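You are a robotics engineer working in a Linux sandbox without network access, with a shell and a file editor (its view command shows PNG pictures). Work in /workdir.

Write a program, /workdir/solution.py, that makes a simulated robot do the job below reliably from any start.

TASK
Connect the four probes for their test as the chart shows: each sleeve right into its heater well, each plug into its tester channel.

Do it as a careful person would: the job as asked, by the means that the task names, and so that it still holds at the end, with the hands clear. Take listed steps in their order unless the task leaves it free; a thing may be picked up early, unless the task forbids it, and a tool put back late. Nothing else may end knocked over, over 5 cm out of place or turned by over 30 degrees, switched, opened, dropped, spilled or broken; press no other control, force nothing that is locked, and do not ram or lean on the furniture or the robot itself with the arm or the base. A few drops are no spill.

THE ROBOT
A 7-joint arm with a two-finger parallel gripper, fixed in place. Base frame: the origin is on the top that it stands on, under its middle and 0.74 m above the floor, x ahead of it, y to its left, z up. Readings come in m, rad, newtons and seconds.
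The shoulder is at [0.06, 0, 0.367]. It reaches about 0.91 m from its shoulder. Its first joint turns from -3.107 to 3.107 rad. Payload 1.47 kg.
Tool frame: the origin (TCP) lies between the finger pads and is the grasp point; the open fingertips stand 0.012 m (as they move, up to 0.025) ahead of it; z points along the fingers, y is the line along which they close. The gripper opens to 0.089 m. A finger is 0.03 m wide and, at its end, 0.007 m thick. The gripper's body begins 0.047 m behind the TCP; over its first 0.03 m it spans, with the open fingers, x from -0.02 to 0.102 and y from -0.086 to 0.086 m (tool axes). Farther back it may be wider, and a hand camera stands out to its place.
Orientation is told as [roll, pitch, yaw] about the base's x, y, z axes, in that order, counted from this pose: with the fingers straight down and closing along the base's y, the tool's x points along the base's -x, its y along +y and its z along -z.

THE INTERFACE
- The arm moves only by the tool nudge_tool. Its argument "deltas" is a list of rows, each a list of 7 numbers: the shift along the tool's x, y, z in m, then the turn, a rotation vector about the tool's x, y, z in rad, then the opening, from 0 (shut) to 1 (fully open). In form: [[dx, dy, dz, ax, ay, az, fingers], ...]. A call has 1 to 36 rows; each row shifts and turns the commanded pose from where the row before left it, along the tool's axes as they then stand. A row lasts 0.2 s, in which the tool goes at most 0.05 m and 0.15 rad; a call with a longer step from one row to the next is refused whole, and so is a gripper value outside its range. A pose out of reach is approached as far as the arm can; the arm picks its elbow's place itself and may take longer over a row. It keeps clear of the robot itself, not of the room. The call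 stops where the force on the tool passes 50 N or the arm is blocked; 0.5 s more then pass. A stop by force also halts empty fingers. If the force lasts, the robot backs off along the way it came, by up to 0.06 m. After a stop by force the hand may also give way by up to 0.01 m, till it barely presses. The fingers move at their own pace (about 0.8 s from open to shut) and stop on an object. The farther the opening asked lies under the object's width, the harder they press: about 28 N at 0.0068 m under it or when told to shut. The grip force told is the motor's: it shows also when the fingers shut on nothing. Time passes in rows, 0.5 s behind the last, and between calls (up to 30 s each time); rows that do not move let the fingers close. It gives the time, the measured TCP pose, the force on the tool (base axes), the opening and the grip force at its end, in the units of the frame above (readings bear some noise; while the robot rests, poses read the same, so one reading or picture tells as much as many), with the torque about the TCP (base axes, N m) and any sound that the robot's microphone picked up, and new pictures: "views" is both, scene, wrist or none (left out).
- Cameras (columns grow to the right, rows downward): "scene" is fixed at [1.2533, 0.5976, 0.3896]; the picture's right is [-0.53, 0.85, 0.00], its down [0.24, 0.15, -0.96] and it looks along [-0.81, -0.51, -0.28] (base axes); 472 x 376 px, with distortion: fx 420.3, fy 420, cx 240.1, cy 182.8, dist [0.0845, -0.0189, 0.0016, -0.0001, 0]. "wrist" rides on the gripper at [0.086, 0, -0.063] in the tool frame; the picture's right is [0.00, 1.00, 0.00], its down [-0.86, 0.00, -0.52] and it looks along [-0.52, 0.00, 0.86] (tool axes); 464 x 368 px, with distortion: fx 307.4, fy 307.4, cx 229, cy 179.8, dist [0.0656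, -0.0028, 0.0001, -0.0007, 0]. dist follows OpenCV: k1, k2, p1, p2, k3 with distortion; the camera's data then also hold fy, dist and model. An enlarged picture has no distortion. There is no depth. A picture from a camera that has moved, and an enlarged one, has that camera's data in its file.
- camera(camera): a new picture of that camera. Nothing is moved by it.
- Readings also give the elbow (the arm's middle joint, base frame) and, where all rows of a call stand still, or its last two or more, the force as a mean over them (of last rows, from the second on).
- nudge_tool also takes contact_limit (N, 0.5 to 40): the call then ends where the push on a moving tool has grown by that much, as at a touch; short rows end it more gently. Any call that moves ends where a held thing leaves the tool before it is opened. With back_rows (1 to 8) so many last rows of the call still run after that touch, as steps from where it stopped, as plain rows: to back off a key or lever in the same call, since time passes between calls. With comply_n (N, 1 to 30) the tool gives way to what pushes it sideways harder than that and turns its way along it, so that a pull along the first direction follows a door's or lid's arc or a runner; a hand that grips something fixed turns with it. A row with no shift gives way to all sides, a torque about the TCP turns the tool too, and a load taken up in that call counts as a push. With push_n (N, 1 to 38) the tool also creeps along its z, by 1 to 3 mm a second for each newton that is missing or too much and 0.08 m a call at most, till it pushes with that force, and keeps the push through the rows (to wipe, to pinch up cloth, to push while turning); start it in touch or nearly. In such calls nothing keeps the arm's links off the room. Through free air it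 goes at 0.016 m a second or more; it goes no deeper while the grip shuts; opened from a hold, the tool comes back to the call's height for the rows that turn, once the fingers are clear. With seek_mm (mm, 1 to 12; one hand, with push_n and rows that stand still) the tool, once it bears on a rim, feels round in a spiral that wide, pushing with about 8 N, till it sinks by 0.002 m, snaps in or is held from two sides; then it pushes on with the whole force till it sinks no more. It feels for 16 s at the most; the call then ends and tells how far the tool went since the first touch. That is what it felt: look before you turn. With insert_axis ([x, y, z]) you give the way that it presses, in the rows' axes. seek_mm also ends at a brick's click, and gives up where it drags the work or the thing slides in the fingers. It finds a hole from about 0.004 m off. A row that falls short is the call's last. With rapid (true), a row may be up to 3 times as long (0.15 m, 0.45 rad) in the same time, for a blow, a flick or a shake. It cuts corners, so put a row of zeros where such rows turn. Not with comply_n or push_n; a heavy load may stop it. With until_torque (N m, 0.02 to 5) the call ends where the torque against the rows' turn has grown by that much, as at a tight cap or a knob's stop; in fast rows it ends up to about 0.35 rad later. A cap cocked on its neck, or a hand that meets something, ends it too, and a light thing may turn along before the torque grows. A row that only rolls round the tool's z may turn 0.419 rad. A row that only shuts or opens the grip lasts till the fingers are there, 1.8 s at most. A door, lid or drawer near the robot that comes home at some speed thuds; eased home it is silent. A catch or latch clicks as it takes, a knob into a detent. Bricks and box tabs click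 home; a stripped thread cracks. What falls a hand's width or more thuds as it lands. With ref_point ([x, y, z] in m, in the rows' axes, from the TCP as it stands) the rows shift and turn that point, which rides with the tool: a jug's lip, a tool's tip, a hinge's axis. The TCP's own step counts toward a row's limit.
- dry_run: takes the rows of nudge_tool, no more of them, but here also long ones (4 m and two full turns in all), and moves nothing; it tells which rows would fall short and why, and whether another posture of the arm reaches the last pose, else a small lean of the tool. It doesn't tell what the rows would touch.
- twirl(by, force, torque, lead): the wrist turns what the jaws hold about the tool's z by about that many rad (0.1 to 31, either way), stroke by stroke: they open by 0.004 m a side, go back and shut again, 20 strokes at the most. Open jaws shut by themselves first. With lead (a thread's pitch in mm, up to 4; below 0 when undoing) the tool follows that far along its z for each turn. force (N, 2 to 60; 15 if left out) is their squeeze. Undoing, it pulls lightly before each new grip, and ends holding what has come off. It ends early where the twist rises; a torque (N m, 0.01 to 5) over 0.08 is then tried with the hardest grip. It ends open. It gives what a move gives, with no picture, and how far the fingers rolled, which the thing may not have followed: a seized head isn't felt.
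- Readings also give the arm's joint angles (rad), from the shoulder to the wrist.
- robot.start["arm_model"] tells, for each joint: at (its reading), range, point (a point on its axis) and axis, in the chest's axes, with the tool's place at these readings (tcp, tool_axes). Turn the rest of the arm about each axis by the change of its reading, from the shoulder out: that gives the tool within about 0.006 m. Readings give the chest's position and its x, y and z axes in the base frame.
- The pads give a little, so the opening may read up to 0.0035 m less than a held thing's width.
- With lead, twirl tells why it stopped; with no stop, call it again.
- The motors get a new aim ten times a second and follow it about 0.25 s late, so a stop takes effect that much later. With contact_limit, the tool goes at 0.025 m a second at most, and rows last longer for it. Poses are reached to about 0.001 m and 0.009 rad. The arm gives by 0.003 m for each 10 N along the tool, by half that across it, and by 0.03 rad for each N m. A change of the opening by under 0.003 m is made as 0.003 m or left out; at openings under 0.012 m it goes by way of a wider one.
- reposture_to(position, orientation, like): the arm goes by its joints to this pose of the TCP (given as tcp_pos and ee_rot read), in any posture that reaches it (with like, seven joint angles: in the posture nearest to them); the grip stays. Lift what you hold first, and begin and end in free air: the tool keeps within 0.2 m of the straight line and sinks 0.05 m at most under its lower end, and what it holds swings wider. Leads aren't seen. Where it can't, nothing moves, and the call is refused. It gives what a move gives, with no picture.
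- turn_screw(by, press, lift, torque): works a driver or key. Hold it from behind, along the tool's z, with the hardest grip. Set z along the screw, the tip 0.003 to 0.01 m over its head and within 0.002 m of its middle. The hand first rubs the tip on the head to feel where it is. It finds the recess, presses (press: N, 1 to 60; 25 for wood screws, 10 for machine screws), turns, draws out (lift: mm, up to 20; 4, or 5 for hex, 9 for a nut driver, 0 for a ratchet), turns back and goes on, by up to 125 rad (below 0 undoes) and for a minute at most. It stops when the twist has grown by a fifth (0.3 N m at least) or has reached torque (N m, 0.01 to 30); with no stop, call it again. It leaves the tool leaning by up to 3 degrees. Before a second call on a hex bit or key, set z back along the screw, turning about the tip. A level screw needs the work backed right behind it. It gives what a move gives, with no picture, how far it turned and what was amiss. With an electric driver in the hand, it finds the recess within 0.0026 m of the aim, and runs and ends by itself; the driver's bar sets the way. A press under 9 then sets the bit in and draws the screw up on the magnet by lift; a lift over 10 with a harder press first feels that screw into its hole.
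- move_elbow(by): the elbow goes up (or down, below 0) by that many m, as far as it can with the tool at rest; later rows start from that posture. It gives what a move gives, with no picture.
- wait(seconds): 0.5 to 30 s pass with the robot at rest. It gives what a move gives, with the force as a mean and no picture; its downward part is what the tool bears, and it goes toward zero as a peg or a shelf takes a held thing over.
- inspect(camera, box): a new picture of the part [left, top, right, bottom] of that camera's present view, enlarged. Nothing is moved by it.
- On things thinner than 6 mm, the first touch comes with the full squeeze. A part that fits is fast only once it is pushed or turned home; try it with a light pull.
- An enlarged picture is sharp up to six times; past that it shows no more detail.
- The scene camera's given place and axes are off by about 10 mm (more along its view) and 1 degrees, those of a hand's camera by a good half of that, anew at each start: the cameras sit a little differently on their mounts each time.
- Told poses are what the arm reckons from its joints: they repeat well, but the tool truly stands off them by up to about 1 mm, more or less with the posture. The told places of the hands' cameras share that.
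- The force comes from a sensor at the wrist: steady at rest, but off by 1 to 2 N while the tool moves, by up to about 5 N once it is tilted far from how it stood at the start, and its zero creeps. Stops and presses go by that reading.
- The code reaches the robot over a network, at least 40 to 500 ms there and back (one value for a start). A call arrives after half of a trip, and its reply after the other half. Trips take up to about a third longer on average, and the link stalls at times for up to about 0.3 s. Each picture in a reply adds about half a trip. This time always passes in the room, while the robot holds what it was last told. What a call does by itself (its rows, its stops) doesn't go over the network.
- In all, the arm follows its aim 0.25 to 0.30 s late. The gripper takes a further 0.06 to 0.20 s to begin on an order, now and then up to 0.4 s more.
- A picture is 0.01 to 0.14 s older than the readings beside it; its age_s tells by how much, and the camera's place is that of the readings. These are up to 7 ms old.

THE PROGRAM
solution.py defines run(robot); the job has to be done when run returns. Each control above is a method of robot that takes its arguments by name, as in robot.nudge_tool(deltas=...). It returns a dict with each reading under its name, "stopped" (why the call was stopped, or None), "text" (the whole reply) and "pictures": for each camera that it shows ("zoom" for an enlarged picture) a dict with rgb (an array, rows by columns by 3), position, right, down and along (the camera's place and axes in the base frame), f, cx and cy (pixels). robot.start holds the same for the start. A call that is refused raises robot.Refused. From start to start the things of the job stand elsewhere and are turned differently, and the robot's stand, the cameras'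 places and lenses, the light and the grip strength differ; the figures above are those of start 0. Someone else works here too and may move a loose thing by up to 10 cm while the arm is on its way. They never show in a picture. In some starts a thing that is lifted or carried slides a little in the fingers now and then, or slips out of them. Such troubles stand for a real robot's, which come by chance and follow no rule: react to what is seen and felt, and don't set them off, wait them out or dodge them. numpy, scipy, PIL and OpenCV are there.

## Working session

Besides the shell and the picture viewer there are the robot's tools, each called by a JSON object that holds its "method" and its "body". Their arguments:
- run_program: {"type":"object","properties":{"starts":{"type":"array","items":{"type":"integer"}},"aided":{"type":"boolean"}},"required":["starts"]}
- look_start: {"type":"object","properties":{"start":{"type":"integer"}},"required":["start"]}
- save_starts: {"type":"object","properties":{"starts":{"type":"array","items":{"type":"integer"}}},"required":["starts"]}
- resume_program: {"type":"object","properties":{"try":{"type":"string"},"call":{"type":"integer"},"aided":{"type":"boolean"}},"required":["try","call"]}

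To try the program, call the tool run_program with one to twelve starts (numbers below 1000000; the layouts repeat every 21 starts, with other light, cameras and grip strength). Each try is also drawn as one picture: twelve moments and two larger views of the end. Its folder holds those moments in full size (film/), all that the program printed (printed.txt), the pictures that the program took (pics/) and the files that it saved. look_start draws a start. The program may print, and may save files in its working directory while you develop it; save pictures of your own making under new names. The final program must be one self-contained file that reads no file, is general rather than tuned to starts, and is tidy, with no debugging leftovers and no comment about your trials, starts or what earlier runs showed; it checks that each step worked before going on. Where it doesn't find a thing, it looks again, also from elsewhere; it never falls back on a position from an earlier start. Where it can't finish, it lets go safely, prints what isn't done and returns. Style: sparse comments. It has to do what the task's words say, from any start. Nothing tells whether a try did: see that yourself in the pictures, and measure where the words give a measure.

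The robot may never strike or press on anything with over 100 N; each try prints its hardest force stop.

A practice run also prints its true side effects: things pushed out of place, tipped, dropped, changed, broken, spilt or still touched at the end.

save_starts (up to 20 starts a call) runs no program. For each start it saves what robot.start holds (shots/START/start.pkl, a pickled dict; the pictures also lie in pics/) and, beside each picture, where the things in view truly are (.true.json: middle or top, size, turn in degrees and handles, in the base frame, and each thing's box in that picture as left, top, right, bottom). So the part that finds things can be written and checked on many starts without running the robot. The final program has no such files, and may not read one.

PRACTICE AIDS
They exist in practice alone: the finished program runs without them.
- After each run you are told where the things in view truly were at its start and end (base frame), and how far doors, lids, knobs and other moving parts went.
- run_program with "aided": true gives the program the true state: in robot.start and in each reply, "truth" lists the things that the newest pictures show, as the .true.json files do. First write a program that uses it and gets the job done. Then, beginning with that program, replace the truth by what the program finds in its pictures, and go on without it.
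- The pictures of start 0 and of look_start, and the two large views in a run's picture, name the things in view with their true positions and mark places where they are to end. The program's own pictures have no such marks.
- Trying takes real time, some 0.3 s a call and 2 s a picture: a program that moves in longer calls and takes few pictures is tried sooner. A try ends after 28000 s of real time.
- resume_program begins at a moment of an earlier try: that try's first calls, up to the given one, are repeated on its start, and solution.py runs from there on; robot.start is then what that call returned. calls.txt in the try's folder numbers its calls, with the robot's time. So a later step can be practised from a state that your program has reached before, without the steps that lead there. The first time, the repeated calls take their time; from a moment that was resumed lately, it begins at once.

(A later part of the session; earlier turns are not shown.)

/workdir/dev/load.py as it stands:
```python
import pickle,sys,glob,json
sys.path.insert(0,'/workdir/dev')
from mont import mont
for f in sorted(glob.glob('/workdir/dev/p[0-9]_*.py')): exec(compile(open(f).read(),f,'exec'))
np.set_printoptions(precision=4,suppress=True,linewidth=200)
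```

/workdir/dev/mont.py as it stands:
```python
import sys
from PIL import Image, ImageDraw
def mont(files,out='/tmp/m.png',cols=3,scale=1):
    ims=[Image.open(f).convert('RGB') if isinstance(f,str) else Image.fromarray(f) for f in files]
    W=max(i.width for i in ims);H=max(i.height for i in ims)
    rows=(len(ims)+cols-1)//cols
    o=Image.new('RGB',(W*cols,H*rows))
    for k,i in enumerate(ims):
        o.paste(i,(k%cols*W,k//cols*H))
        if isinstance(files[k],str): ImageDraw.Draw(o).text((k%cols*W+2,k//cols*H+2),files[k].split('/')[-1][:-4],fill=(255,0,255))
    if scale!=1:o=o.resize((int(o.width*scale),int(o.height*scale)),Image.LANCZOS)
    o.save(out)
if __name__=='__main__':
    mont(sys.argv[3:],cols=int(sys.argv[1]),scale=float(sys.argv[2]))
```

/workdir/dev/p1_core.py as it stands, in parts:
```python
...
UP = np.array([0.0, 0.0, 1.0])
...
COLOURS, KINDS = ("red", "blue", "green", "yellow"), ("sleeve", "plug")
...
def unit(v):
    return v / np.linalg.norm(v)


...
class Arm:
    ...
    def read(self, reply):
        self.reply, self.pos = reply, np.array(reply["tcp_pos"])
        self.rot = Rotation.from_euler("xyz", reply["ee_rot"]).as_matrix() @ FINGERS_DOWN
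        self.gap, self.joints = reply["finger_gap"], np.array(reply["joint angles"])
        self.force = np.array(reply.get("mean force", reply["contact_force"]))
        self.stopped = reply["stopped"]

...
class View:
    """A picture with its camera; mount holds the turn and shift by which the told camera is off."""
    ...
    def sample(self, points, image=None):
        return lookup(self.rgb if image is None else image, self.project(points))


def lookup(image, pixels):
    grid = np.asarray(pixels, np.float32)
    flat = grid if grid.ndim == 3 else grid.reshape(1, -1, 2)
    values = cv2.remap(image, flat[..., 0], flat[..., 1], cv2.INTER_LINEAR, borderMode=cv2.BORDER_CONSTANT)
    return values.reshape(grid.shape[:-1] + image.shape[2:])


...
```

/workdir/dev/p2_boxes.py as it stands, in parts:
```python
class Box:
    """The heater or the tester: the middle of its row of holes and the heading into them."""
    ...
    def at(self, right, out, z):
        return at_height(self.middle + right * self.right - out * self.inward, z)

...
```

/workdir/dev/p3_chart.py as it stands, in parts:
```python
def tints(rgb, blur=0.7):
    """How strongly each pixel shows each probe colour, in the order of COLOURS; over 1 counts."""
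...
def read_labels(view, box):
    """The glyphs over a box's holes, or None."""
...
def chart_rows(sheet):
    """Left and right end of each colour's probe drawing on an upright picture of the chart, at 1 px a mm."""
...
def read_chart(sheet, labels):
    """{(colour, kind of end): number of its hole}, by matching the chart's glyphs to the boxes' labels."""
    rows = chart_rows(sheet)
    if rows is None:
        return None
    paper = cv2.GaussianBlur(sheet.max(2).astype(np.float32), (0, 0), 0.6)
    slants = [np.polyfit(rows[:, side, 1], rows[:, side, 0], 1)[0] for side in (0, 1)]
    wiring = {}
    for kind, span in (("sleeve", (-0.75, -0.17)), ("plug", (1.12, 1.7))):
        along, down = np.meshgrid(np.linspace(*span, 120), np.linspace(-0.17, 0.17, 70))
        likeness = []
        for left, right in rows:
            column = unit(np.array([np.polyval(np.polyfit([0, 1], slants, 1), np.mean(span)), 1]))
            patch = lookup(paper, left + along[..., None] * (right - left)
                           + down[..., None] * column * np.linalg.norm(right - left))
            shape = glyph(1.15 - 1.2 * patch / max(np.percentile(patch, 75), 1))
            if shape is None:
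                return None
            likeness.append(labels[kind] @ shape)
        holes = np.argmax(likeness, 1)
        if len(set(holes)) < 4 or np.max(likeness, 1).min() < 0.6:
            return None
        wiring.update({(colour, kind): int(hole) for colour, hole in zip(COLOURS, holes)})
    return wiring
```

{"method": "run_program", "body": {"starts": [12,13,14,15,16,17,18,19,20], "aided": true}}

```text
start 12: the program ran to its end; ended at 54 s after 58 calls; force stops 0; side effects: none; picture: runs/011_start12/film.png
truly, at the start (base frame, m): red probe lead middle [0.386, 0.198, 0.003]; red probe sleeve middle [0.612, 0.188, 0.007], turned 9.0 degrees; red jack plug middle [0.17, 0.205, 0.007], turned 145.0 degrees; blue probe lead middle [0.485, 0.429, 0.003]; blue probe sleeve middle [0.711, 0.432, 0.007], turned 1.0 degrees; blue jack plug middle [0.268, 0.427, 0.007], turned -174.0 degrees; green probe lead middle [0.603, 0.22, 0.003]; green probe sleeve middle [0.827, 0.255, 0.007], turned 22.0 degrees; green jack plug middle [0.389, 0.184, 0.007], turned -168.0 degrees; yellow probe lead middle [0.484, 0.353, 0.003]; yellow probe sleeve middle [0.709, 0.379, 0.007], turned 0.0 degrees; yellow jack plug middle [0.269, 0.327, 0.007], turned -168.0 degrees; test chart middle [0.463, -0.123, 0.173], turned -179.0 degrees
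truly, at the end (base frame, m): red probe lead middle [0.386, 0.198, 0.003]; red probe sleeve middle [0.612, 0.188, 0.007], turned 9.0 degrees; red jack plug middle [0.17, 0.205, 0.007], turned 145.0 degrees; blue probe lead middle [0.485, 0.429, 0.003]; blue probe sleeve middle [0.711, 0.432, 0.007], turned 1.0 degrees; blue jack plug middle [0.268, 0.427, 0.007], turned -174.0 degrees; green probe lead middle [0.603, 0.22, 0.003]; green probe sleeve middle [0.827, 0.255, 0.007], turned 22.0 degrees; green jack plug middle [0.389, 0.184, 0.007], turned -168.0 degrees; yellow probe lead middle [0.484, 0.353, 0.003]; yellow probe sleeve middle [0.709, 0.379, 0.007], turned 0.0 degrees; yellow jack plug middle [0.269, 0.327, 0.007], turned -168.0 degrees

start 13: the program ran to its end; ended at 55 s after 57 calls; force stops 0; side effects: none; picture: runs/011_start13/film.png
truly, at the start (base frame, m): red probe lead middle [0.619, 0.1, 0.003]; red probe sleeve middle [0.837, 0.16, 0.007], turned 24.0 degrees; red jack plug middle [0.41, 0.052, 0.007], turned 166.0 degrees; blue probe lead middle [0.598, 0.144, 0.004]; blue probe sleeve middle [0.819, 0.101, 0.006], turned -13.0 degrees; blue jack plug middle [0.383, 0.171, 0.007], turned 162.0 degrees; green probe lead middle [0.511, 0.126, 0.006]; green probe sleeve middle [0.715, 0.219, 0.009], turned 15.0 degrees; green jack plug middle [0.304, 0.061, 0.007], turned 170.0 degrees; yellow probe lead middle [0.469, 0.211, 0.003]; yellow probe sleeve middle [0.693, 0.181, 0.007], turned 143.0 degrees; yellow jack plug middle [0.254, 0.238, 0.007], turned 179.0 degrees
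truly, at the end (base frame, m): red probe lead middle [0.619, 0.1, 0.003]; red probe sleeve middle [0.837, 0.16, 0.007], turned 24.0 degrees; red jack plug middle [0.41, 0.052, 0.007], turned 166.0 degrees; blue probe lead middle [0.598, 0.144, 0.004]; blue probe sleeve middle [0.819, 0.101, 0.006], turned -13.0 degrees; blue jack plug middle [0.383, 0.171, 0.007], turned 162.0 degrees; green probe lead middle [0.511, 0.126, 0.006]; green probe sleeve middle [0.715, 0.219, 0.009], turned 15.0 degrees; green jack plug middle [0.304, 0.061, 0.007], turned 170.0 degrees; yellow probe lead middle [0.469, 0.211, 0.003]; yellow probe sleeve middle [0.693, 0.181, 0.007], turned 143.0 degrees; yellow jack plug middle [0.254, 0.238, 0.007], turned 179.0 degrees; test chart middle [0.533, -0.272, 0.173], turned 179.0 degrees

start 14: the program ran to its end; ended at 70 s after 59 calls; force stops 0; side effects: none; picture: runs/011_start14/film.png
truly, at the start (base frame, m): red probe lead middle [0.471, 0.094, 0.003]; red probe sleeve middle [0.697, 0.11, 0.007], turned 14.0 degrees; red jack plug middle [0.256, 0.068, 0.007], turned 160.0 degrees; blue probe lead middle [0.438, 0.19, 0.003]; blue probe sleeve middle [0.66, 0.235, 0.007], turned 12.0 degrees; blue jack plug middle [0.225, 0.147, 0.007], turned -165.0 degrees; green probe lead middle [0.633, 0.053, 0.003]; green probe sleeve middle [0.858, 0.068, 0.007], turned 7.0 degrees; green jack plug middle [0.416, 0.039, 0.007], turned -179.0 degrees; yellow probe lead middle [0.582, 0.131, 0.003]; yellow probe sleeve middle [0.807, 0.105, 0.007], turned -13.0 degrees; yellow jack plug middle [0.366, 0.155, 0.007], turned 179.0 degrees; test chart middle [0.6, -0.305, 0.173], turned -175.0 degrees
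truly, at the end (base frame, m): red probe lead middle [0.471, 0.094, 0.003]; red probe sleeve middle [0.697, 0.11, 0.007], turned 14.0 degrees; red jack plug middle [0.256, 0.068, 0.007], turned 160.0 degrees; blue probe lead middle [0.438, 0.19, 0.003]; blue probe sleeve middle [0.66, 0.235, 0.007], turned 12.0 degrees; blue jack plug middle [0.225, 0.147, 0.007], turned -165.0 degrees; green probe lead middle [0.633, 0.053, 0.003]; green probe sleeve middle [0.858, 0.068, 0.007], turned 7.0 degrees; green jack plug middle [0.416, 0.039, 0.007], turned -179.0 degrees; yellow probe lead middle [0.582, 0.131, 0.003]; yellow probe sleeve middle [0.807, 0.105, 0.007], turned -13.0 degrees; yellow jack plug middle [0.366, 0.155, 0.007], turned 179.0 degrees; test chart middle [0.6, -0.305, 0.173], turned -175.0 degrees

start 15: the program ran to its end; ended at 57 s after 56 calls; force stops 0; side effects: none; picture: runs/011_start15/film.png
truly, at the start (base frame, m): red probe lead middle [0.608, 0.207, 0.003]; red probe sleeve middle [0.831, 0.165, 0.007], turned 2.0 degrees; red jack plug middle [0.395, 0.247, 0.007], turned 113.0 degrees; blue probe lead middle [0.597, 0.338, 0.003]; blue probe sleeve middle [0.823, 0.338, 0.007], turned 0.0 degrees; blue jack plug middle [0.38, 0.339, 0.007], turned -175.0 degrees; green probe lead middle [0.45, 0.212, 0.003]; green probe sleeve middle [0.676, 0.204, 0.006], turned -1.0 degrees; green jack plug middle [0.234, 0.224, 0.007], turned 140.0 degrees; yellow probe lead middle [0.473, 0.32, 0.003]; yellow probe sleeve middle [0.698, 0.33, 0.007], turned -4.0 degrees; yellow jack plug middle [0.256, 0.308, 0.007], turned -171.0 degrees
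truly, at the end (base frame, m): red probe lead middle [0.608, 0.207, 0.003]; red probe sleeve middle [0.831, 0.165, 0.007], turned 2.0 degrees; red jack plug middle [0.395, 0.247, 0.007], turned 113.0 degrees; blue probe lead middle [0.597, 0.338, 0.003]; blue probe sleeve middle [0.823, 0.338, 0.007], turned 0.0 degrees; blue jack plug middle [0.38, 0.339, 0.007], turned -175.0 degrees; green probe lead middle [0.45, 0.212, 0.003]; green probe sleeve middle [0.676, 0.204, 0.006], turned -1.0 degrees; green jack plug middle [0.234, 0.224, 0.007], turned 140.0 degrees; yellow probe lead middle [0.473, 0.32, 0.003]; yellow probe sleeve middle [0.698, 0.33, 0.007], turned -4.0 degrees; yellow jack plug middle [0.256, 0.308, 0.007], turned -171.0 degrees

start 16: the program ran to its end; ended at 74 s after 59 calls; force stops 0; side effects: none; picture: runs/011_start16/film.png
truly, at the start (base frame, m): red probe lead middle [0.361, 0.154, 0.003]; red probe sleeve middle [0.576, 0.123, 0.007], turned 4.0 degrees; red jack plug middle [0.153, 0.182, 0.007], turned 147.0 degrees; blue probe lead middle [0.397, 0.248, 0.003]; blue probe sleeve middle [0.623, 0.228, 0.007], turned -5.0 degrees; blue jack plug middle [0.181, 0.268, 0.007], turned -180.0 degrees; green probe lead middle [0.516, 0.187, 0.005]; green probe sleeve middle [0.735, 0.145, 0.007], turned -31.0 degrees; green jack plug middle [0.31, 0.178, 0.009], turned -105.0 degrees; yellow probe lead middle [0.42, 0.161, 0.004]; yellow probe sleeve middle [0.645, 0.175, 0.007], turned -123.0 degrees; yellow jack plug middle [0.205, 0.138, 0.007], turned -119.0 degrees
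truly, at the end (base frame, m): red probe lead middle [0.361, 0.154, 0.003]; red probe sleeve middle [0.576, 0.123, 0.007], turned 4.0 degrees; red jack plug middle [0.153, 0.182, 0.007], turned 147.0 degrees; blue probe lead middle [0.397, 0.248, 0.003]; blue probe sleeve middle [0.623, 0.228, 0.007], turned -5.0 degrees; blue jack plug middle [0.181, 0.268, 0.007], turned -180.0 degrees; green probe lead middle [0.516, 0.187, 0.005]; green probe sleeve middle [0.735, 0.145, 0.007], turned -31.0 degrees; green jack plug middle [0.31, 0.178, 0.009], turned -105.0 degrees; yellow probe lead middle [0.42, 0.161, 0.004]; yellow probe sleeve middle [0.645, 0.175, 0.007], turned -123.0 degrees; yellow jack plug middle [0.205, 0.138, 0.007], turned -119.0 degrees

start 17: the program crashed; ended at 25 s after 18 calls; force stops 0; side effects: none; picture: runs/011_start17/film.png
truly, at the start (base frame, m): red probe lead middle [0.494, 0.076, 0.003]; red probe sleeve middle [0.714, 0.126, 0.007], turned 25.0 degrees; red jack plug middle [0.282, 0.029, 0.007], turned 167.0 degrees; blue probe lead middle [0.524, 0.204, 0.003]; blue probe sleeve middle [0.748, 0.177, 0.007], turned 6.0 degrees; blue jack plug middle [0.308, 0.229, 0.007], turned 179.0 degrees; green probe lead middle [0.67, 0.018, 0.003]; green probe sleeve middle [0.893, -0.014, 0.007], turned -5.0 degrees; green jack plug middle [0.455, 0.049, 0.007], turned 169.0 degrees; yellow probe lead middle [0.638, 0.168, 0.003]; yellow probe sleeve middle [0.864, 0.159, 0.007], turned -9.0 degrees; yellow jack plug middle [0.421, 0.175, 0.007], turned -176.0 degrees
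truly, at the end (base frame, m): red probe lead middle [0.494, 0.076, 0.003]; red probe sleeve middle [0.714, 0.126, 0.007], turned 25.0 degrees; red jack plug middle [0.282, 0.029, 0.007], turned 167.0 degrees; blue probe lead middle [0.524, 0.204, 0.003]; blue probe sleeve middle [0.748, 0.177, 0.007], turned 6.0 degrees; blue jack plug middle [0.308, 0.229, 0.007], turned 179.0 degrees; green probe lead middle [0.67, 0.018, 0.003]; green probe sleeve middle [0.893, -0.014, 0.007], turned -5.0 degrees; green jack plug middle [0.455, 0.049, 0.007], turned 169.0 degrees; yellow probe lead middle [0.638, 0.168, 0.003]; yellow probe sleeve middle [0.864, 0.159, 0.007], turned -9.0 degrees; yellow jack plug middle [0.421, 0.175, 0.007], turned -176.0 degrees; test chart middle [0.583, -0.299, 0.173], turned 173.0 degrees
Traceback (most recent call last):
  File "solution.py", line 484, in run
    try: go(robot,L)
         ~~^^^^^^^^^
  File "solution.py", line 488, in go
    bench=Box((boxes['sleeve'].middle+boxes['plug'].middle)/2,boxes['sleeve'].heading)
               ~~~~~^^^^^^^^^^
KeyError: 'sleeve'

start 18: the program ran to its end; ended at 56 s after 56 calls; force stops 0; side effects: none; picture: runs/011_start18/film.png
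truly, at the start (base frame, m): red probe lead middle [0.56, 0.196, 0.004]; red probe sleeve middle [0.777, 0.134, 0.007], turned 23.0 degrees; red jack plug middle [0.352, 0.257, 0.007], turned 163.0 degrees; blue probe lead middle [0.508, 0.377, 0.003]; blue probe sleeve middle [0.734, 0.383, 0.007], turned 2.0 degrees; blue jack plug middle [0.291, 0.372, 0.007], turned -173.0 degrees; green probe lead middle [0.395, 0.214, 0.003]; green probe sleeve middle [0.619, 0.222, 0.007], turned 4.0 degrees; green jack plug middle [0.179, 0.204, 0.007], turned -172.0 degrees; yellow probe lead middle [0.551, 0.267, 0.003]; yellow probe sleeve middle [0.774, 0.232, 0.007], turned -16.0 degrees; yellow jack plug middle [0.336, 0.3, 0.007], turned 177.0 degrees
truly, at the end (base frame, m): red probe lead middle [0.56, 0.196, 0.004]; red probe sleeve middle [0.777, 0.134, 0.007], turned 23.0 degrees; red jack plug middle [0.352, 0.257, 0.007], turned 163.0 degrees; blue probe lead middle [0.508, 0.377, 0.003]; blue probe sleeve middle [0.734, 0.383, 0.007], turned 2.0 degrees; blue jack plug middle [0.291, 0.372, 0.007], turned -173.0 degrees; green probe lead middle [0.395, 0.214, 0.003]; green probe sleeve middle [0.619, 0.222, 0.007], turned 4.0 degrees; green jack plug middle [0.179, 0.204, 0.007], turned -172.0 degrees; yellow probe lead middle [0.551, 0.267, 0.003]; yellow probe sleeve middle [0.774, 0.232, 0.007], turned -16.0 degrees; yellow jack plug middle [0.336, 0.3, 0.007], turned 177.0 degrees

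start 19: the program crashed; ended at 24 s after 18 calls; force stops 0; side effects: none; picture: runs/011_start19/film.png
truly, at the start (base frame, m): red probe lead middle [0.651, 0.093, 0.003]; red probe sleeve middle [0.874, 0.056, 0.007], turned 1.0 degrees; red jack plug middle [0.436, 0.119, 0.007], turned 144.0 degrees; blue probe lead middle [0.453, 0.232, 0.003]; blue probe sleeve middle [0.674, 0.279, 0.007], turned 12.0 degrees; blue jack plug middle [0.241, 0.188, 0.007], turned -163.0 degrees; green probe lead middle [0.467, 0.151, 0.003]; green probe sleeve middle [0.692, 0.175, 0.007], turned 8.0 degrees; green jack plug middle [0.253, 0.119, 0.007], turned -172.0 degrees; yellow probe lead middle [0.55, 0.083, 0.003]; yellow probe sleeve middle [0.772, 0.041, 0.007], turned -18.0 degrees; yellow jack plug middle [0.336, 0.119, 0.007], turned 171.0 degrees; test chart middle [0.572, -0.254, 0.173], turned -178.0 degrees
truly, at the end (base frame, m): red probe lead middle [0.651, 0.093, 0.003]; red probe sleeve middle [0.874, 0.056, 0.007], turned 1.0 degrees; red jack plug middle [0.436, 0.119, 0.007], turned 144.0 degrees; blue probe lead middle [0.453, 0.232, 0.003]; blue probe sleeve middle [0.674, 0.279, 0.007], turned 12.0 degrees; blue jack plug middle [0.241, 0.188, 0.007], turned -163.0 degrees; green probe lead middle [0.467, 0.151, 0.003]; green probe sleeve middle [0.692, 0.175, 0.007], turned 8.0 degrees; green jack plug middle [0.253, 0.119, 0.007], turned -172.0 degrees; yellow probe lead middle [0.55, 0.083, 0.003]; yellow probe sleeve middle [0.772, 0.041, 0.007], turned -18.0 degrees; yellow jack plug middle [0.336, 0.119, 0.007], turned 171.0 degrees; test chart middle [0.572, -0.254, 0.173], turned -178.0 degrees
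Traceback (most recent call last):
  File "solution.py", line 484, in run
    try: go(robot,L)
         ~~^^^^^^^^^
  File "solution.py", line 488, in go
    bench=Box((boxes['sleeve'].middle+boxes['plug'].middle)/2,boxes['sleeve'].heading)
               ~~~~~^^^^^^^^^^
KeyError: 'sleeve'

start 20: the program ran to its end; ended at 49 s after 56 calls; force stops 0; side effects: none; picture: runs/011_start20/film.png
truly, at the start (base frame, m): red probe lead middle [0.416, 0.191, 0.004]; red probe sleeve middle [0.638, 0.161, 0.007], turned -28.0 degrees; red jack plug middle [0.204, 0.228, 0.007], turned -168.0 degrees; blue probe lead middle [0.501, 0.359, 0.003]; blue probe sleeve middle [0.726, 0.345, 0.007], turned -3.0 degrees; blue jack plug middle [0.284, 0.373, 0.007], turned -178.0 degrees; green probe lead middle [0.427, 0.192, 0.003]; green probe sleeve middle [0.65, 0.204, 0.007], turned 7.0 degrees; green jack plug middle [0.213, 0.161, 0.007], turned -170.0 degrees; yellow probe lead middle [0.535, 0.292, 0.003]; yellow probe sleeve middle [0.757, 0.248, 0.007], turned -18.0 degrees; yellow jack plug middle [0.322, 0.332, 0.007], turned 175.0 degrees; test chart middle [0.434, -0.136, 0.173], turned 179.0 degrees
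truly, at the end (base frame, m): red probe lead middle [0.416, 0.191, 0.004]; red probe sleeve middle [0.638, 0.161, 0.007], turned -28.0 degrees; red jack plug middle [0.204, 0.228, 0.007], turned -168.0 degrees; blue probe lead middle [0.501, 0.359, 0.003]; blue probe sleeve middle [0.726, 0.345, 0.007], turned -3.0 degrees; blue jack plug middle [0.284, 0.373, 0.007], turned -178.0 degrees; green probe lead middle [0.427, 0.192, 0.003]; green probe sleeve middle [0.65, 0.204, 0.007], turned 7.0 degrees; green jack plug middle [0.213, 0.161, 0.007], turned -170.0 degrees; yellow probe lead middle [0.535, 0.292, 0.003]; yellow probe sleeve middle [0.757, 0.248, 0.007], turned -18.0 degrees; yellow jack plug middle [0.322, 0.332, 0.007], turned 175.0 degrees
```

```bash
cd /workdir; ls runs/011_start17/pics | head -8; python3 - <<'E'
exec(open('/workdir/dev/load.py').read())
ims=[]
for s in (17,19):
    ims+=sorted(glob.glob(f'/workdir/runs/011_start{s}/pics/*wrist.png'))[1:4]
for s in (12,13):
    L=pickle.load(open(f'/workdir/runs/011_start{s}/log.pkl','rb'))
    ims+=[L[i]['P']['rgb'] for i in (2,3,4)]
mont(ims,cols=3)
E
cat runs/011_start*/log.txt | grep -v '^ ' | cut -c1-200
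```

```text
000_scene.json
000_scene.png
000_wrist.json
000_wrist.png
004_wrist.json
004_wrist.png
007_wrist.json
007_wrist.png
rms 0.00023988336800025912 [ 0.002  -0.0061  0.0075 -0.0018  0.0047  0.0051] [(array([0.3987, 0.1558, 0.045 ]), np.float64(4.713724580145582)), (array([0.6182, 0.156 , 0.045 ]), np.float64(4.715079680
[np.True_, np.True_, np.True_, np.True_, np.True_, np.True_, None, None, None, None, np.True_, None, None, None, None] 53.2
rms 0.00021292769431816572 [ 0.0018 -0.0081 -0.0136  0.0086  0.0026 -0.0029] [(array([0.399 , 0.0061, 0.0447]), np.float64(-1.5749910403646128)), (array([0.6191, 0.0067, 0.0447]), np.float64(-1.573956
[np.True_, np.True_, np.True_, np.True_, np.True_, np.True_, None, None, None, None, np.True_, None, None, None, None] 53.9
rms 0.00016563726318947222 [ 0.0075 -0.0081  0.0052  0.0025  0.0021  0.0083] [(array([ 0.4504, -0.0443,  0.0447]), np.float64(4.712374821632449)), (array([ 0.6704, -0.0444,  0.0447]), np.float64(-1.56
[np.True_, np.True_, np.True_, np.True_, np.True_, np.True_, None, None, None, None, np.True_, None, None, None, None] 67.9
rms 0.00012837023557285768 [ 0.0054 -0.0073 -0.0027  0.001  -0.0003 -0.0098] [(array([0.6695, 0.1044, 0.0448]), np.float64(-1.56975722971078)), (array([0.4493, 0.1042, 0.0448]), np.float64(4.712028906
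[np.True_, np.True_, np.True_, np.True_, np.True_, np.True_, None, None, None, None, np.True_, None, None, None, None] 55.6
rms 0.00011211790687121626 [-0.0045  0.0046  0.0021  0.0033 -0.0052 -0.0053] [(array([0.571 , 0.0554, 0.0449]), np.float64(4.714310446487458)), (array([0.351 , 0.0554, 0.0449]), np.float64(4.713277066
[np.True_, np.True_, np.True_, np.True_, np.True_, np.True_, None, None, None, None, np.True_, None, None, None, None] 71.0
rms 0.00018306240139543263 [-0.0161 -0.0061  0.0037  0.0022  0.0057 -0.0017] [(array([ 0.5014, -0.0452,  0.0448]), np.float64(4.710647050230366))]
rms 0.00014610231267961682 [ 0.0117 -0.0108 -0.0008  0.002  -0.0017 -0.013 ] [(array([0.5694, 0.1066, 0.0447]), np.float64(-1.572131257919679)), (array([0.3494, 0.1068, 0.0447]), np.float64(4.71043243
[np.True_, np.True_, np.True_, np.True_, np.True_, np.True_, None, None, None, None, np.True_, None, None, None, None] 54.2
rms 9.361794198654883e-05 [-0.0045  0.0017 -0.0035  0.0011  0.0007 -0.002 ] [(array([0.4507, 0.0057, 0.0449]), np.float64(-1.5693101029361987))]
rms 9.872146608395238e-05 [0.0056 0.0062 0.003  0.0006 0.0054 0.0079] [(array([0.6186, 0.1052, 0.0449]), np.float64(4.715045688773095)), (array([0.3987, 0.1048, 0.0449]), np.float64(4.7135535390076635
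[np.True_, np.True_, np.True_, np.True_, np.True_, np.True_, None, None, None, None, np.True_, None, None, None, None] 48.7
```

View /tmp/m.png

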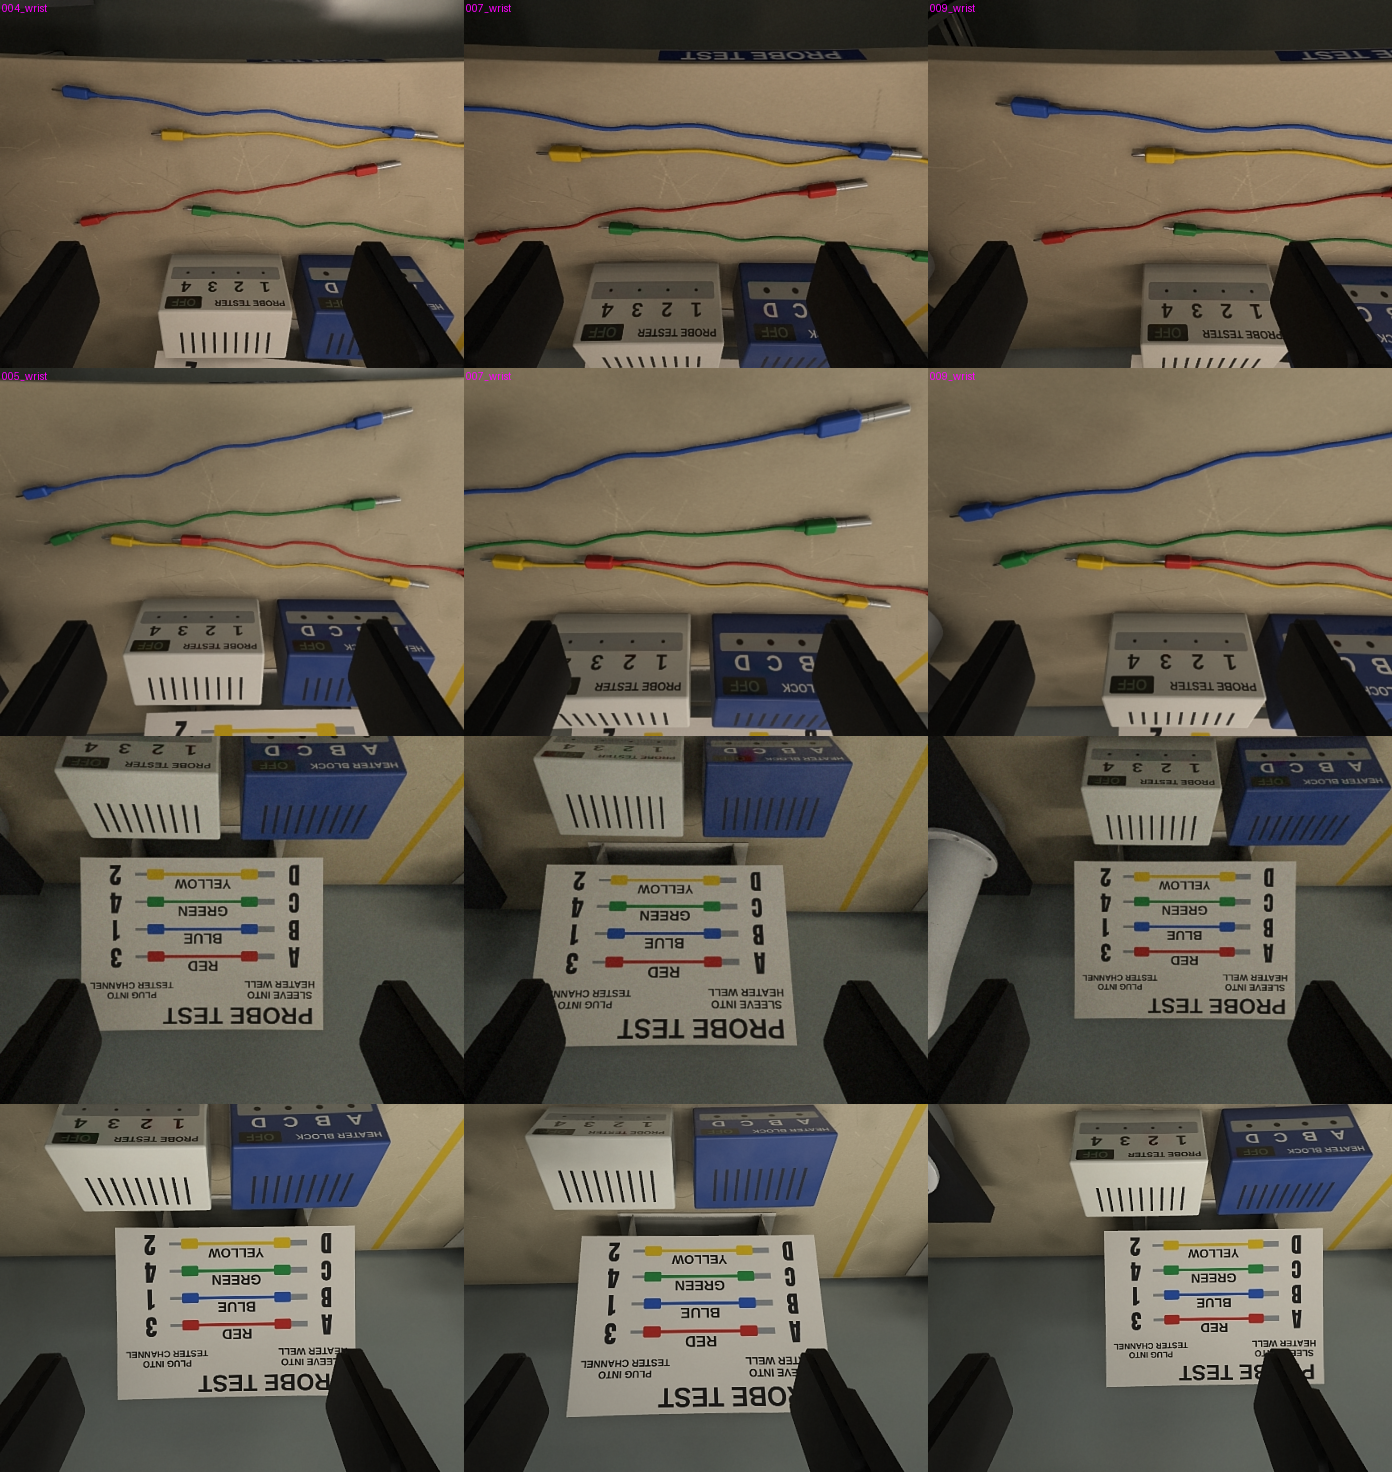

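```bash
cd /workdir; cat > /tmp/t.py <<'E'
exec(open('/workdir/dev/load.py').read())
ims=[]
for s in (12,13,14,15,16,18,20):
    L=pickle.load(open(f'/workdir/runs/011_start{s}/log.pkl','rb'))
    V=[View(l['P'],l['mount']) for l in L]
    boxes={k:Box(*b) for k,b in L[0]['boxes'].items()}
    bench=Box((boxes['sleeve'].middle+boxes['plug'].middle)/2,boxes['sleeve'].heading)
    labels={L[i]['tag']:read_labels(V[i],boxes[L[i]['tag']]) for i in (0,1)}
    for i in (2,3,4):
        a,u=np.meshgrid(np.arange(-0.35,0.35,0.001),np.arange(0.2,-0.17,-0.001))
        sheet=V[i].sample(bench.at(0,-0.2,0.17)+a[...,None]*bench.right+u[...,None]*(0.87*UP+0.5*bench.inward))
        w=read_chart(sheet,labels); print(s,i,w and list(w.values()), chart_rows(sheet) is not None)
        if i==2: ims.append(sheet)
mont(ims[:4],cols=2)
E
sed -i 's/        holes = np.argmax(likeness, 1)/        holes = np.argmax(likeness, 1); print(np.sort(likeness,1)[:,-2:].T.round(2).tolist(),end=" ")/' dev/p3_chart.py; python3 /tmp/t.py; sed -i 's/; print(np.sort(likeness.*$//' dev/p3_chart.py
```

```text
[[-0.07000000029802322, 0.5400000214576721, 0.6000000238418579, 0.6200000047683716], [0.7300000190734863, 0.7799999713897705, 0.800000011920929, 0.7900000214576721]] Traceback (most recent call last):
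  File "/tmp/t.py", line 12, in <module>
    w=read_chart(sheet,labels); print(s,i,w and list(w.values()), chart_rows(sheet) is not None)
  File "/workdir/dev/p3_chart.py", line 76, in read_chart
    likeness.append(labels[kind] @ shape)
                    ~~~~~~~~~~~~~^~~~~~~
ValueError: matmul: Input operand 0 does not have enough dimensions (has 0, gufunc core with signature (n?,k),(k,m?)->(n?,m?) requires 1)
```

```bash
cd /workdir; cat > /tmp/t2.py <<'E'
exec(open('/workdir/dev/load.py').read())
ims=[]; P=[]
g0=glyph
def glyph(ink):
    r=g0(ink); im=cv2.resize((np.clip(ink,0,1)*255).astype(np.uint8),(120,70)); im=np.dstack([im,im,im]); 
    if r is None: im[:3]=(255,0,0)
    P.append(np.pad(im,((1,1),(1,1),(0,0)),constant_values=128)); return r if r is not None else unit(np.ones(320))
for s in (12,13,14,15,16,18,20):
    L=pickle.load(open(f'/workdir/runs/011_start{s}/log.pkl','rb'))
    V=[View(l['P'],l['mount']) for l in L]
    boxes={k:Box(*b) for k,b in L[0]['boxes'].items()}
    bench=Box((boxes['sleeve'].middle+boxes['plug'].middle)/2,boxes['sleeve'].heading)
    labels={L[i]['tag']:read_labels(V[i],boxes[L[i]['tag']]) for i in (0,1)}
    for i in (2,):
        a,u=np.meshgrid(np.arange(-0.35,0.35,0.001),np.arange(0.2,-0.17,-0.001))
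        sheet=V[i].sample(bench.at(0,-0.2,0.17)+a[...,None]*bench.right+u[...,None]*(0.87*UP+0.5*bench.inward))
        w=read_chart(sheet,labels); print(s,i,w and list(w.values()), chart_rows(sheet) is not None)
mont(P,cols=8,scale=1.2)
E
python3 /tmp/t2.py
```

```text
12 2 None True
13 2 None True
14 2 None True
15 2 None False
16 2 None True
18 2 None False
20 2 None True
```

View /tmp/m.png

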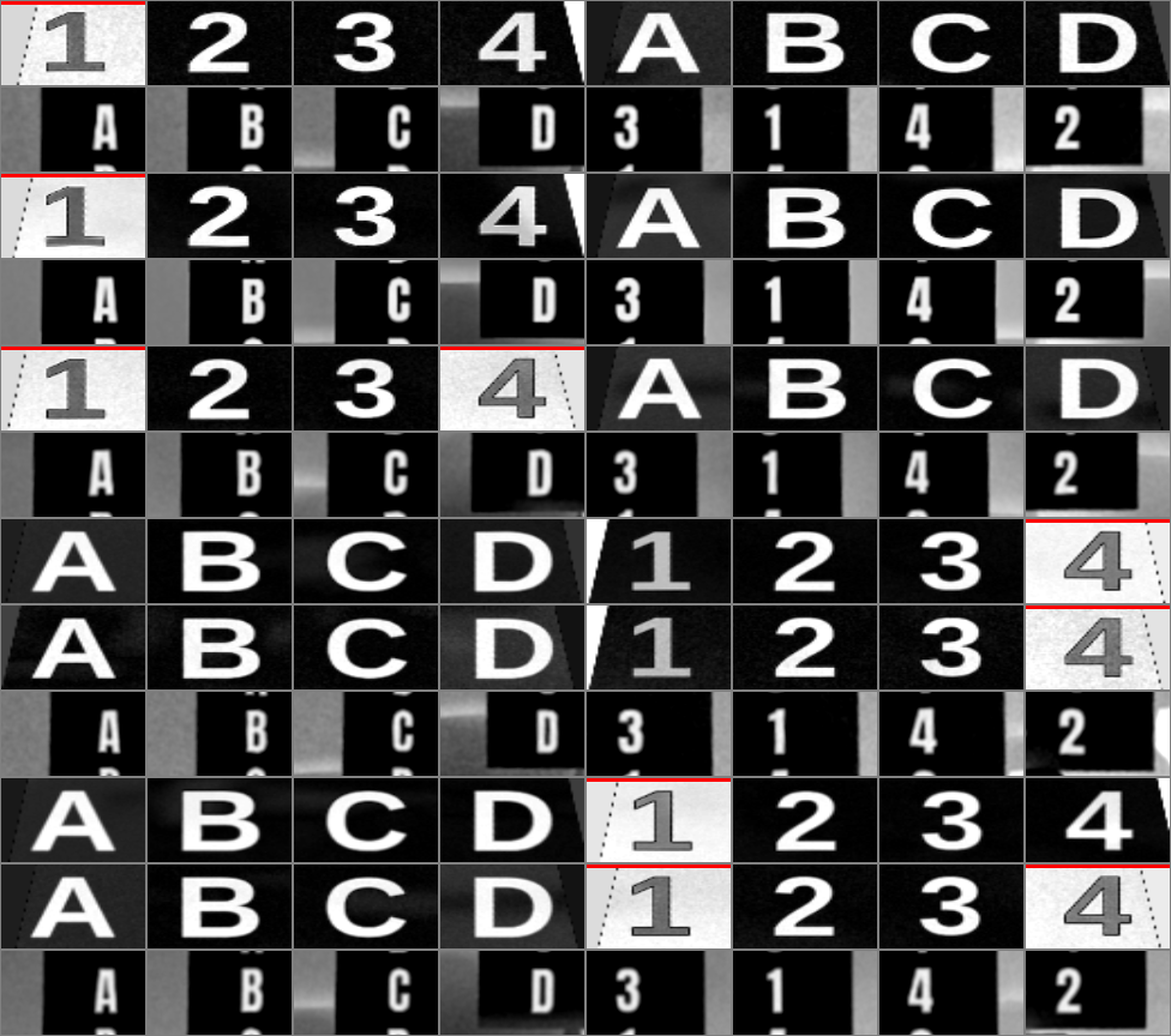

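```bash
cd /workdir; cat > /tmp/t2.py <<'E'
exec(open('/workdir/dev/load.py').read())
ims=[]
for s in (15,18):
    L=pickle.load(open(f'/workdir/runs/011_start{s}/log.pkl','rb'))
    V=[View(l['P'],l['mount']) for l in L]
    boxes={k:Box(*b) for k,b in L[0]['boxes'].items()}
    bench=Box((boxes['sleeve'].middle+boxes['plug'].middle)/2,boxes['sleeve'].heading)
    for i in (2,):
        a,u=np.meshgrid(np.arange(-0.35,0.35,0.001),np.arange(0.2,-0.17,-0.001))
        sheet=V[i].sample(bench.at(0,-0.2,0.17)+a[...,None]*bench.right+u[...,None]*(0.87*UP+0.5*bench.inward))
        t=tints(sheet)>1
        ims+=[sheet,(t.astype(np.uint8)@np.array([[255,0,0],[60,60,255],[0,255,0],[255,255,0]])).clip(0,255).astype(np.uint8)]
mont(ims,cols=2)
E
python3 /tmp/t2.py
```

```text
(no output)
```

View /tmp/m.png

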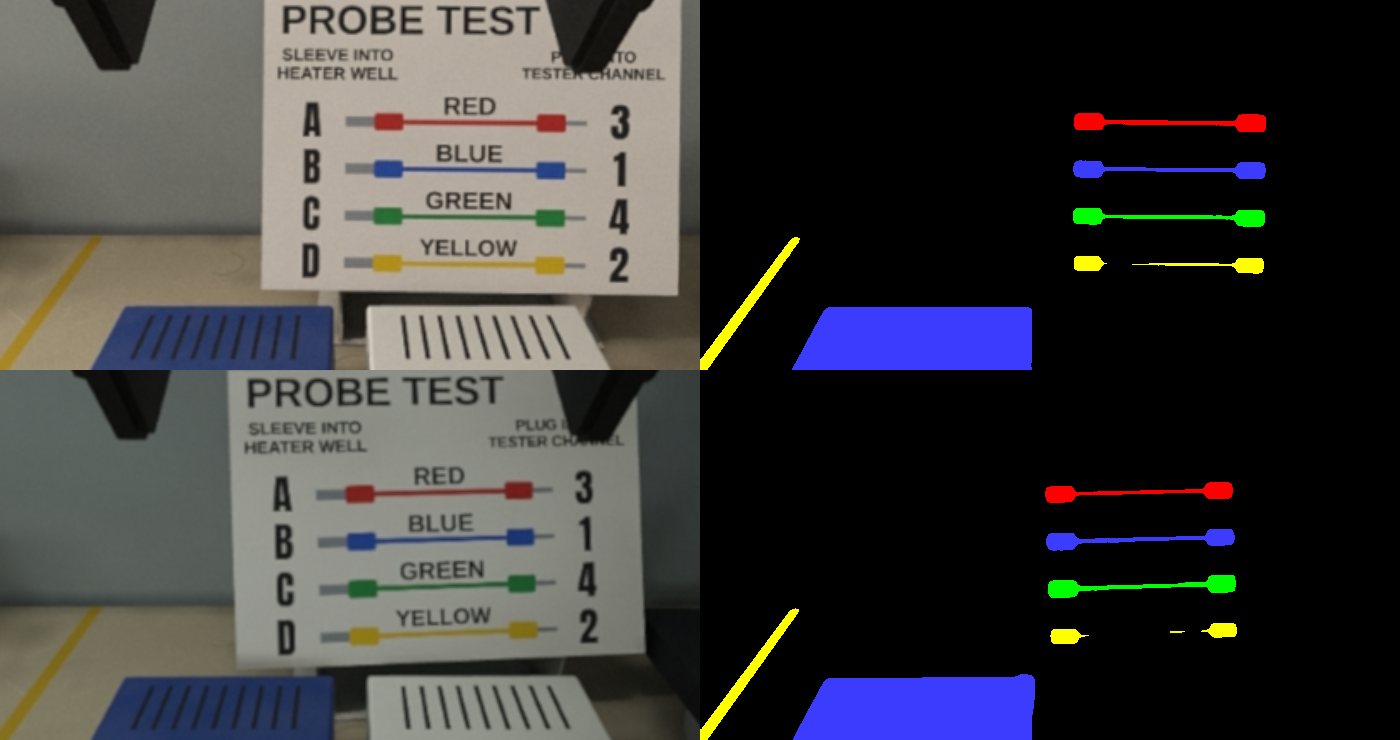

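```bash
cd /workdir; python3 - <<'E'
s=open('/workdir/dev/p3_chart.py').read()
i=s.index('def glyph')
s=s[:i]+'''def glyph(ink):
    """The letter or digit that stands on a patch's middle line, scaled to a standard size, or None."""
    count, labels, stats, _ = cv2.connectedComponentsWithStats((ink > 0.5).astype(np.uint8))
    rows, cols = ink.shape
    whole = [(area, i) for i, (x, y, w, h, area) in enumerate(stats)
             if i and 0 < x < cols - w and 0 < y < rows - h and h > 0.45 * rows]
    if not whole:
        return None
    y, x = np.nonzero(labels == max(whole)[1])
    grid = np.meshgrid(np.linspace(-2.2, 2.2, 24) * x.std() + x.mean(), np.linspace(y.min(), y.max(), 24))
    shape = cv2.GaussianBlur(lookup(np.clip(ink, 0, 1).astype(np.float32), np.dstack(grid)), (0, 0), 1.2).ravel()
    return unit(shape - shape.mean())


def read_labels(view, box):
    """The glyphs over a box's holes, or None."""
    across, up = np.meshgrid(np.arange(-0.016, 0.016, 0.0005), np.arange(0.0405, 0.014, -0.0005))
    glyphs = []
    for hole in box.holes:
        red = view.sample(hole + across[..., None] * box.right + up[..., None] * UP)[..., 0].astype(float)
        ink = np.abs(red - np.median(red))
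        glyphs.append(glyph(ink / max(np.percentile(ink, 93), 1)))
    return None if any(g is None for g in glyphs) else np.array(glyphs)


def chart_rows(sheet):
    """Left and right handle of each colour's drawing on an upright picture of the chart (1 px a mm), or None."""
    rows = []
    for tint in np.moveaxis(tints(sheet), -1, 0):
        solid = cv2.morphologyEx((tint > 1).astype(np.uint8), cv2.MORPH_OPEN, np.ones((10, 10)))
        _, _, stats, middles = cv2.connectedComponentsWithStats(solid)
        blocks = middles[(stats[:, 2] < 55) & (stats[:, 3] < stats[:, 2])]
        pairs = [(abs(b[1] - a[1]), *a, *b) for a in blocks for b in blocks
                 if 100 < b[0] - a[0] < 250 and abs(b[1] - a[1]) < 40]
        if not pairs:
            return None
        rows.append(min(pairs)[1:])
    return np.reshape(rows, (4, 2, 2))


def read_chart(sheet, labels):
    """{(colour, kind of end): number of its hole}, by matching the chart's glyphs to the boxes' labels, or None."""
    rows = chart_rows(sheet)
    if rows is None:
        return None
    paper = sheet.max(2).astype(np.float32)
    slants = np.polyfit([0, 1], [np.polyfit(rows[:, side, 1], rows[:, side, 0], 1)[0] for side in (0, 1)], 1)
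    wiring = {}
    for kind, place in (("sleeve", -0.47), ("plug", 1.43)):
        along, down = np.meshgrid(place + np.linspace(-0.16, 0.16, 80), np.linspace(-0.16, 0.16, 80))
        column, likeness = unit(np.array([np.polyval(slants, place), 1])), []
        for left, right in rows:
            patch = lookup(paper, left + along[..., None] * (right - left)
                           + down[..., None] * column * np.linalg.norm(right - left))
            dark, light = np.percentile(patch, [3, 70])
            shape = glyph((light - patch) / max(light - dark, 1))
            if shape is None:
                return None
            likeness.append(labels[kind] @ shape)
        ranked = sorted((np.array(likeness)[range(4), order].sum(), order) for order in itertools.permutations(range(4)))
        if ranked[-1][0] < 2.0 or ranked[-1][0] - ranked[-2][0] < 0.1:
            return None
        wiring.update({(colour, kind): hole for colour, hole in zip(COLOURS, ranked[-1][1])})
    return wiring
'''
open('/workdir/dev/p3_chart.py','w').write(s)
E
sed -i 's/^        if ranked\[-1\]\[0\] < 2.0/        print(np.round([ranked[-1][0],ranked[-2][0]],2),np.array(likeness)[range(4),ranked[-1][1]].round(2),end=" ") #DBG\n&/' dev/p3_chart.py; python3 /tmp/t.py; sed -i '/#DBG/d' dev/p3_chart.py
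```

```text
[3.41 3.26] [0.8  0.91 0.82 0.87] [3.33 2.88] [0.91 0.61 0.91 0.9 ] 12 2 [0, 1, 2, 3, 2, 0, 3, 1] True
[3.4  3.24] [0.78 0.91 0.85 0.87] [3.3  2.85] [0.89 0.61 0.91 0.89] 12 3 [0, 1, 2, 3, 2, 0, 3, 1] True
[3.38 3.23] [0.77 0.9  0.83 0.88] [3.28 2.85] [0.9  0.58 0.91 0.88] 12 4 [0, 1, 2, 3, 2, 0, 3, 1] True
[3.3  3.19] [0.78 0.88 0.78 0.85] [3.28 2.84] [0.87 0.62 0.89 0.9 ] 13 2 [0, 1, 2, 3, 2, 0, 3, 1] True
[3.37 3.21] [0.77 0.91 0.82 0.88] [3.3  2.88] [0.88 0.62 0.89 0.91] 13 3 [0, 1, 2, 3, 2, 0, 3, 1] True
[3.39 3.25] [0.79 0.91 0.83 0.87] [3.21 2.81] [0.87 0.57 0.88 0.89] 13 4 [0, 1, 2, 3, 2, 0, 3, 1] True
[3.39 3.24] [0.8  0.9  0.84 0.86] [3.31 2.85] [0.9  0.63 0.88 0.91] 14 2 [0, 1, 2, 3, 2, 0, 3, 1] True
[3.39 3.22] [0.8  0.9  0.83 0.85] [3.29 2.86] [0.9  0.6  0.89 0.9 ] 14 3 [0, 1, 2, 3, 2, 0, 3, 1] True
[3.41 3.24] [0.78 0.89 0.86 0.87] [3.3  2.83] [0.88 0.63 0.91 0.88] 14 4 [0, 1, 2, 3, 2, 0, 3, 1] True
[3.43 3.27] [0.8  0.89 0.86 0.89] [3.36 2.88] [0.89 0.65 0.91 0.91] 15 2 [0, 1, 2, 3, 2, 0, 3, 1] True
[3.39 3.24] [0.81 0.87 0.84 0.87] [3.33 2.87] [0.91 0.65 0.89 0.88] 15 3 [0, 1, 2, 3, 2, 0, 3, 1] True
[3.49 3.33] [0.81 0.91 0.87 0.9 ] [3.35 2.89] [0.88 0.68 0.88 0.89] 15 4 [0, 1, 2, 3, 2, 0, 3, 1] True
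[3.39 3.25] [0.8  0.91 0.83 0.85] [3.34 2.9 ] [0.91 0.63 0.91 0.89] 16 2 [0, 1, 2, 3, 2, 0, 3, 1] True
[3.41 3.26] [0.8  0.9  0.85 0.87] [3.35 2.87] [0.91 0.64 0.91 0.89] 16 3 [0, 1, 2, 3, 2, 0, 3, 1] True
[3.4  3.23] [0.8  0.91 0.84 0.86] [3.35 2.88] [0.89 0.65 0.91 0.89] 16 4 [0, 1, 2, 3, 2, 0, 3, 1] True
[3.47 3.3 ] [0.8  0.92 0.87 0.89] [3.34 2.84] [0.9  0.63 0.9  0.91] 18 2 [0, 1, 2, 3, 2, 0, 3, 1] True
[3.45 3.28] [0.8  0.9  0.87 0.89] [3.33 2.82] [0.89 0.62 0.89 0.93] 18 3 [0, 1, 2, 3, 2, 0, 3, 1] True
[3.44 3.29] [0.81 0.9  0.86 0.86] [3.26 2.81] [0.87 0.62 0.89 0.88] 18 4 [0, 1, 2, 3, 2, 0, 3, 1] True
[3.46 3.3 ] [0.78 0.92 0.87 0.89] [3.37 2.87] [0.91 0.64 0.91 0.9 ] 20 2 [0, 1, 2, 3, 2, 0, 3, 1] True
[3.46 3.31] [0.77 0.91 0.87 0.9 ] [3.34 2.83] [0.91 0.66 0.91 0.87] 20 3 [0, 1, 2, 3, 2, 0, 3, 1] True
[3.43 3.31] [0.79 0.89 0.86 0.89] [3.35 2.81] [0.9  0.63 0.92 0.9 ] 20 4 [0, 1, 2, 3, 2, 0, 3, 1] True
```

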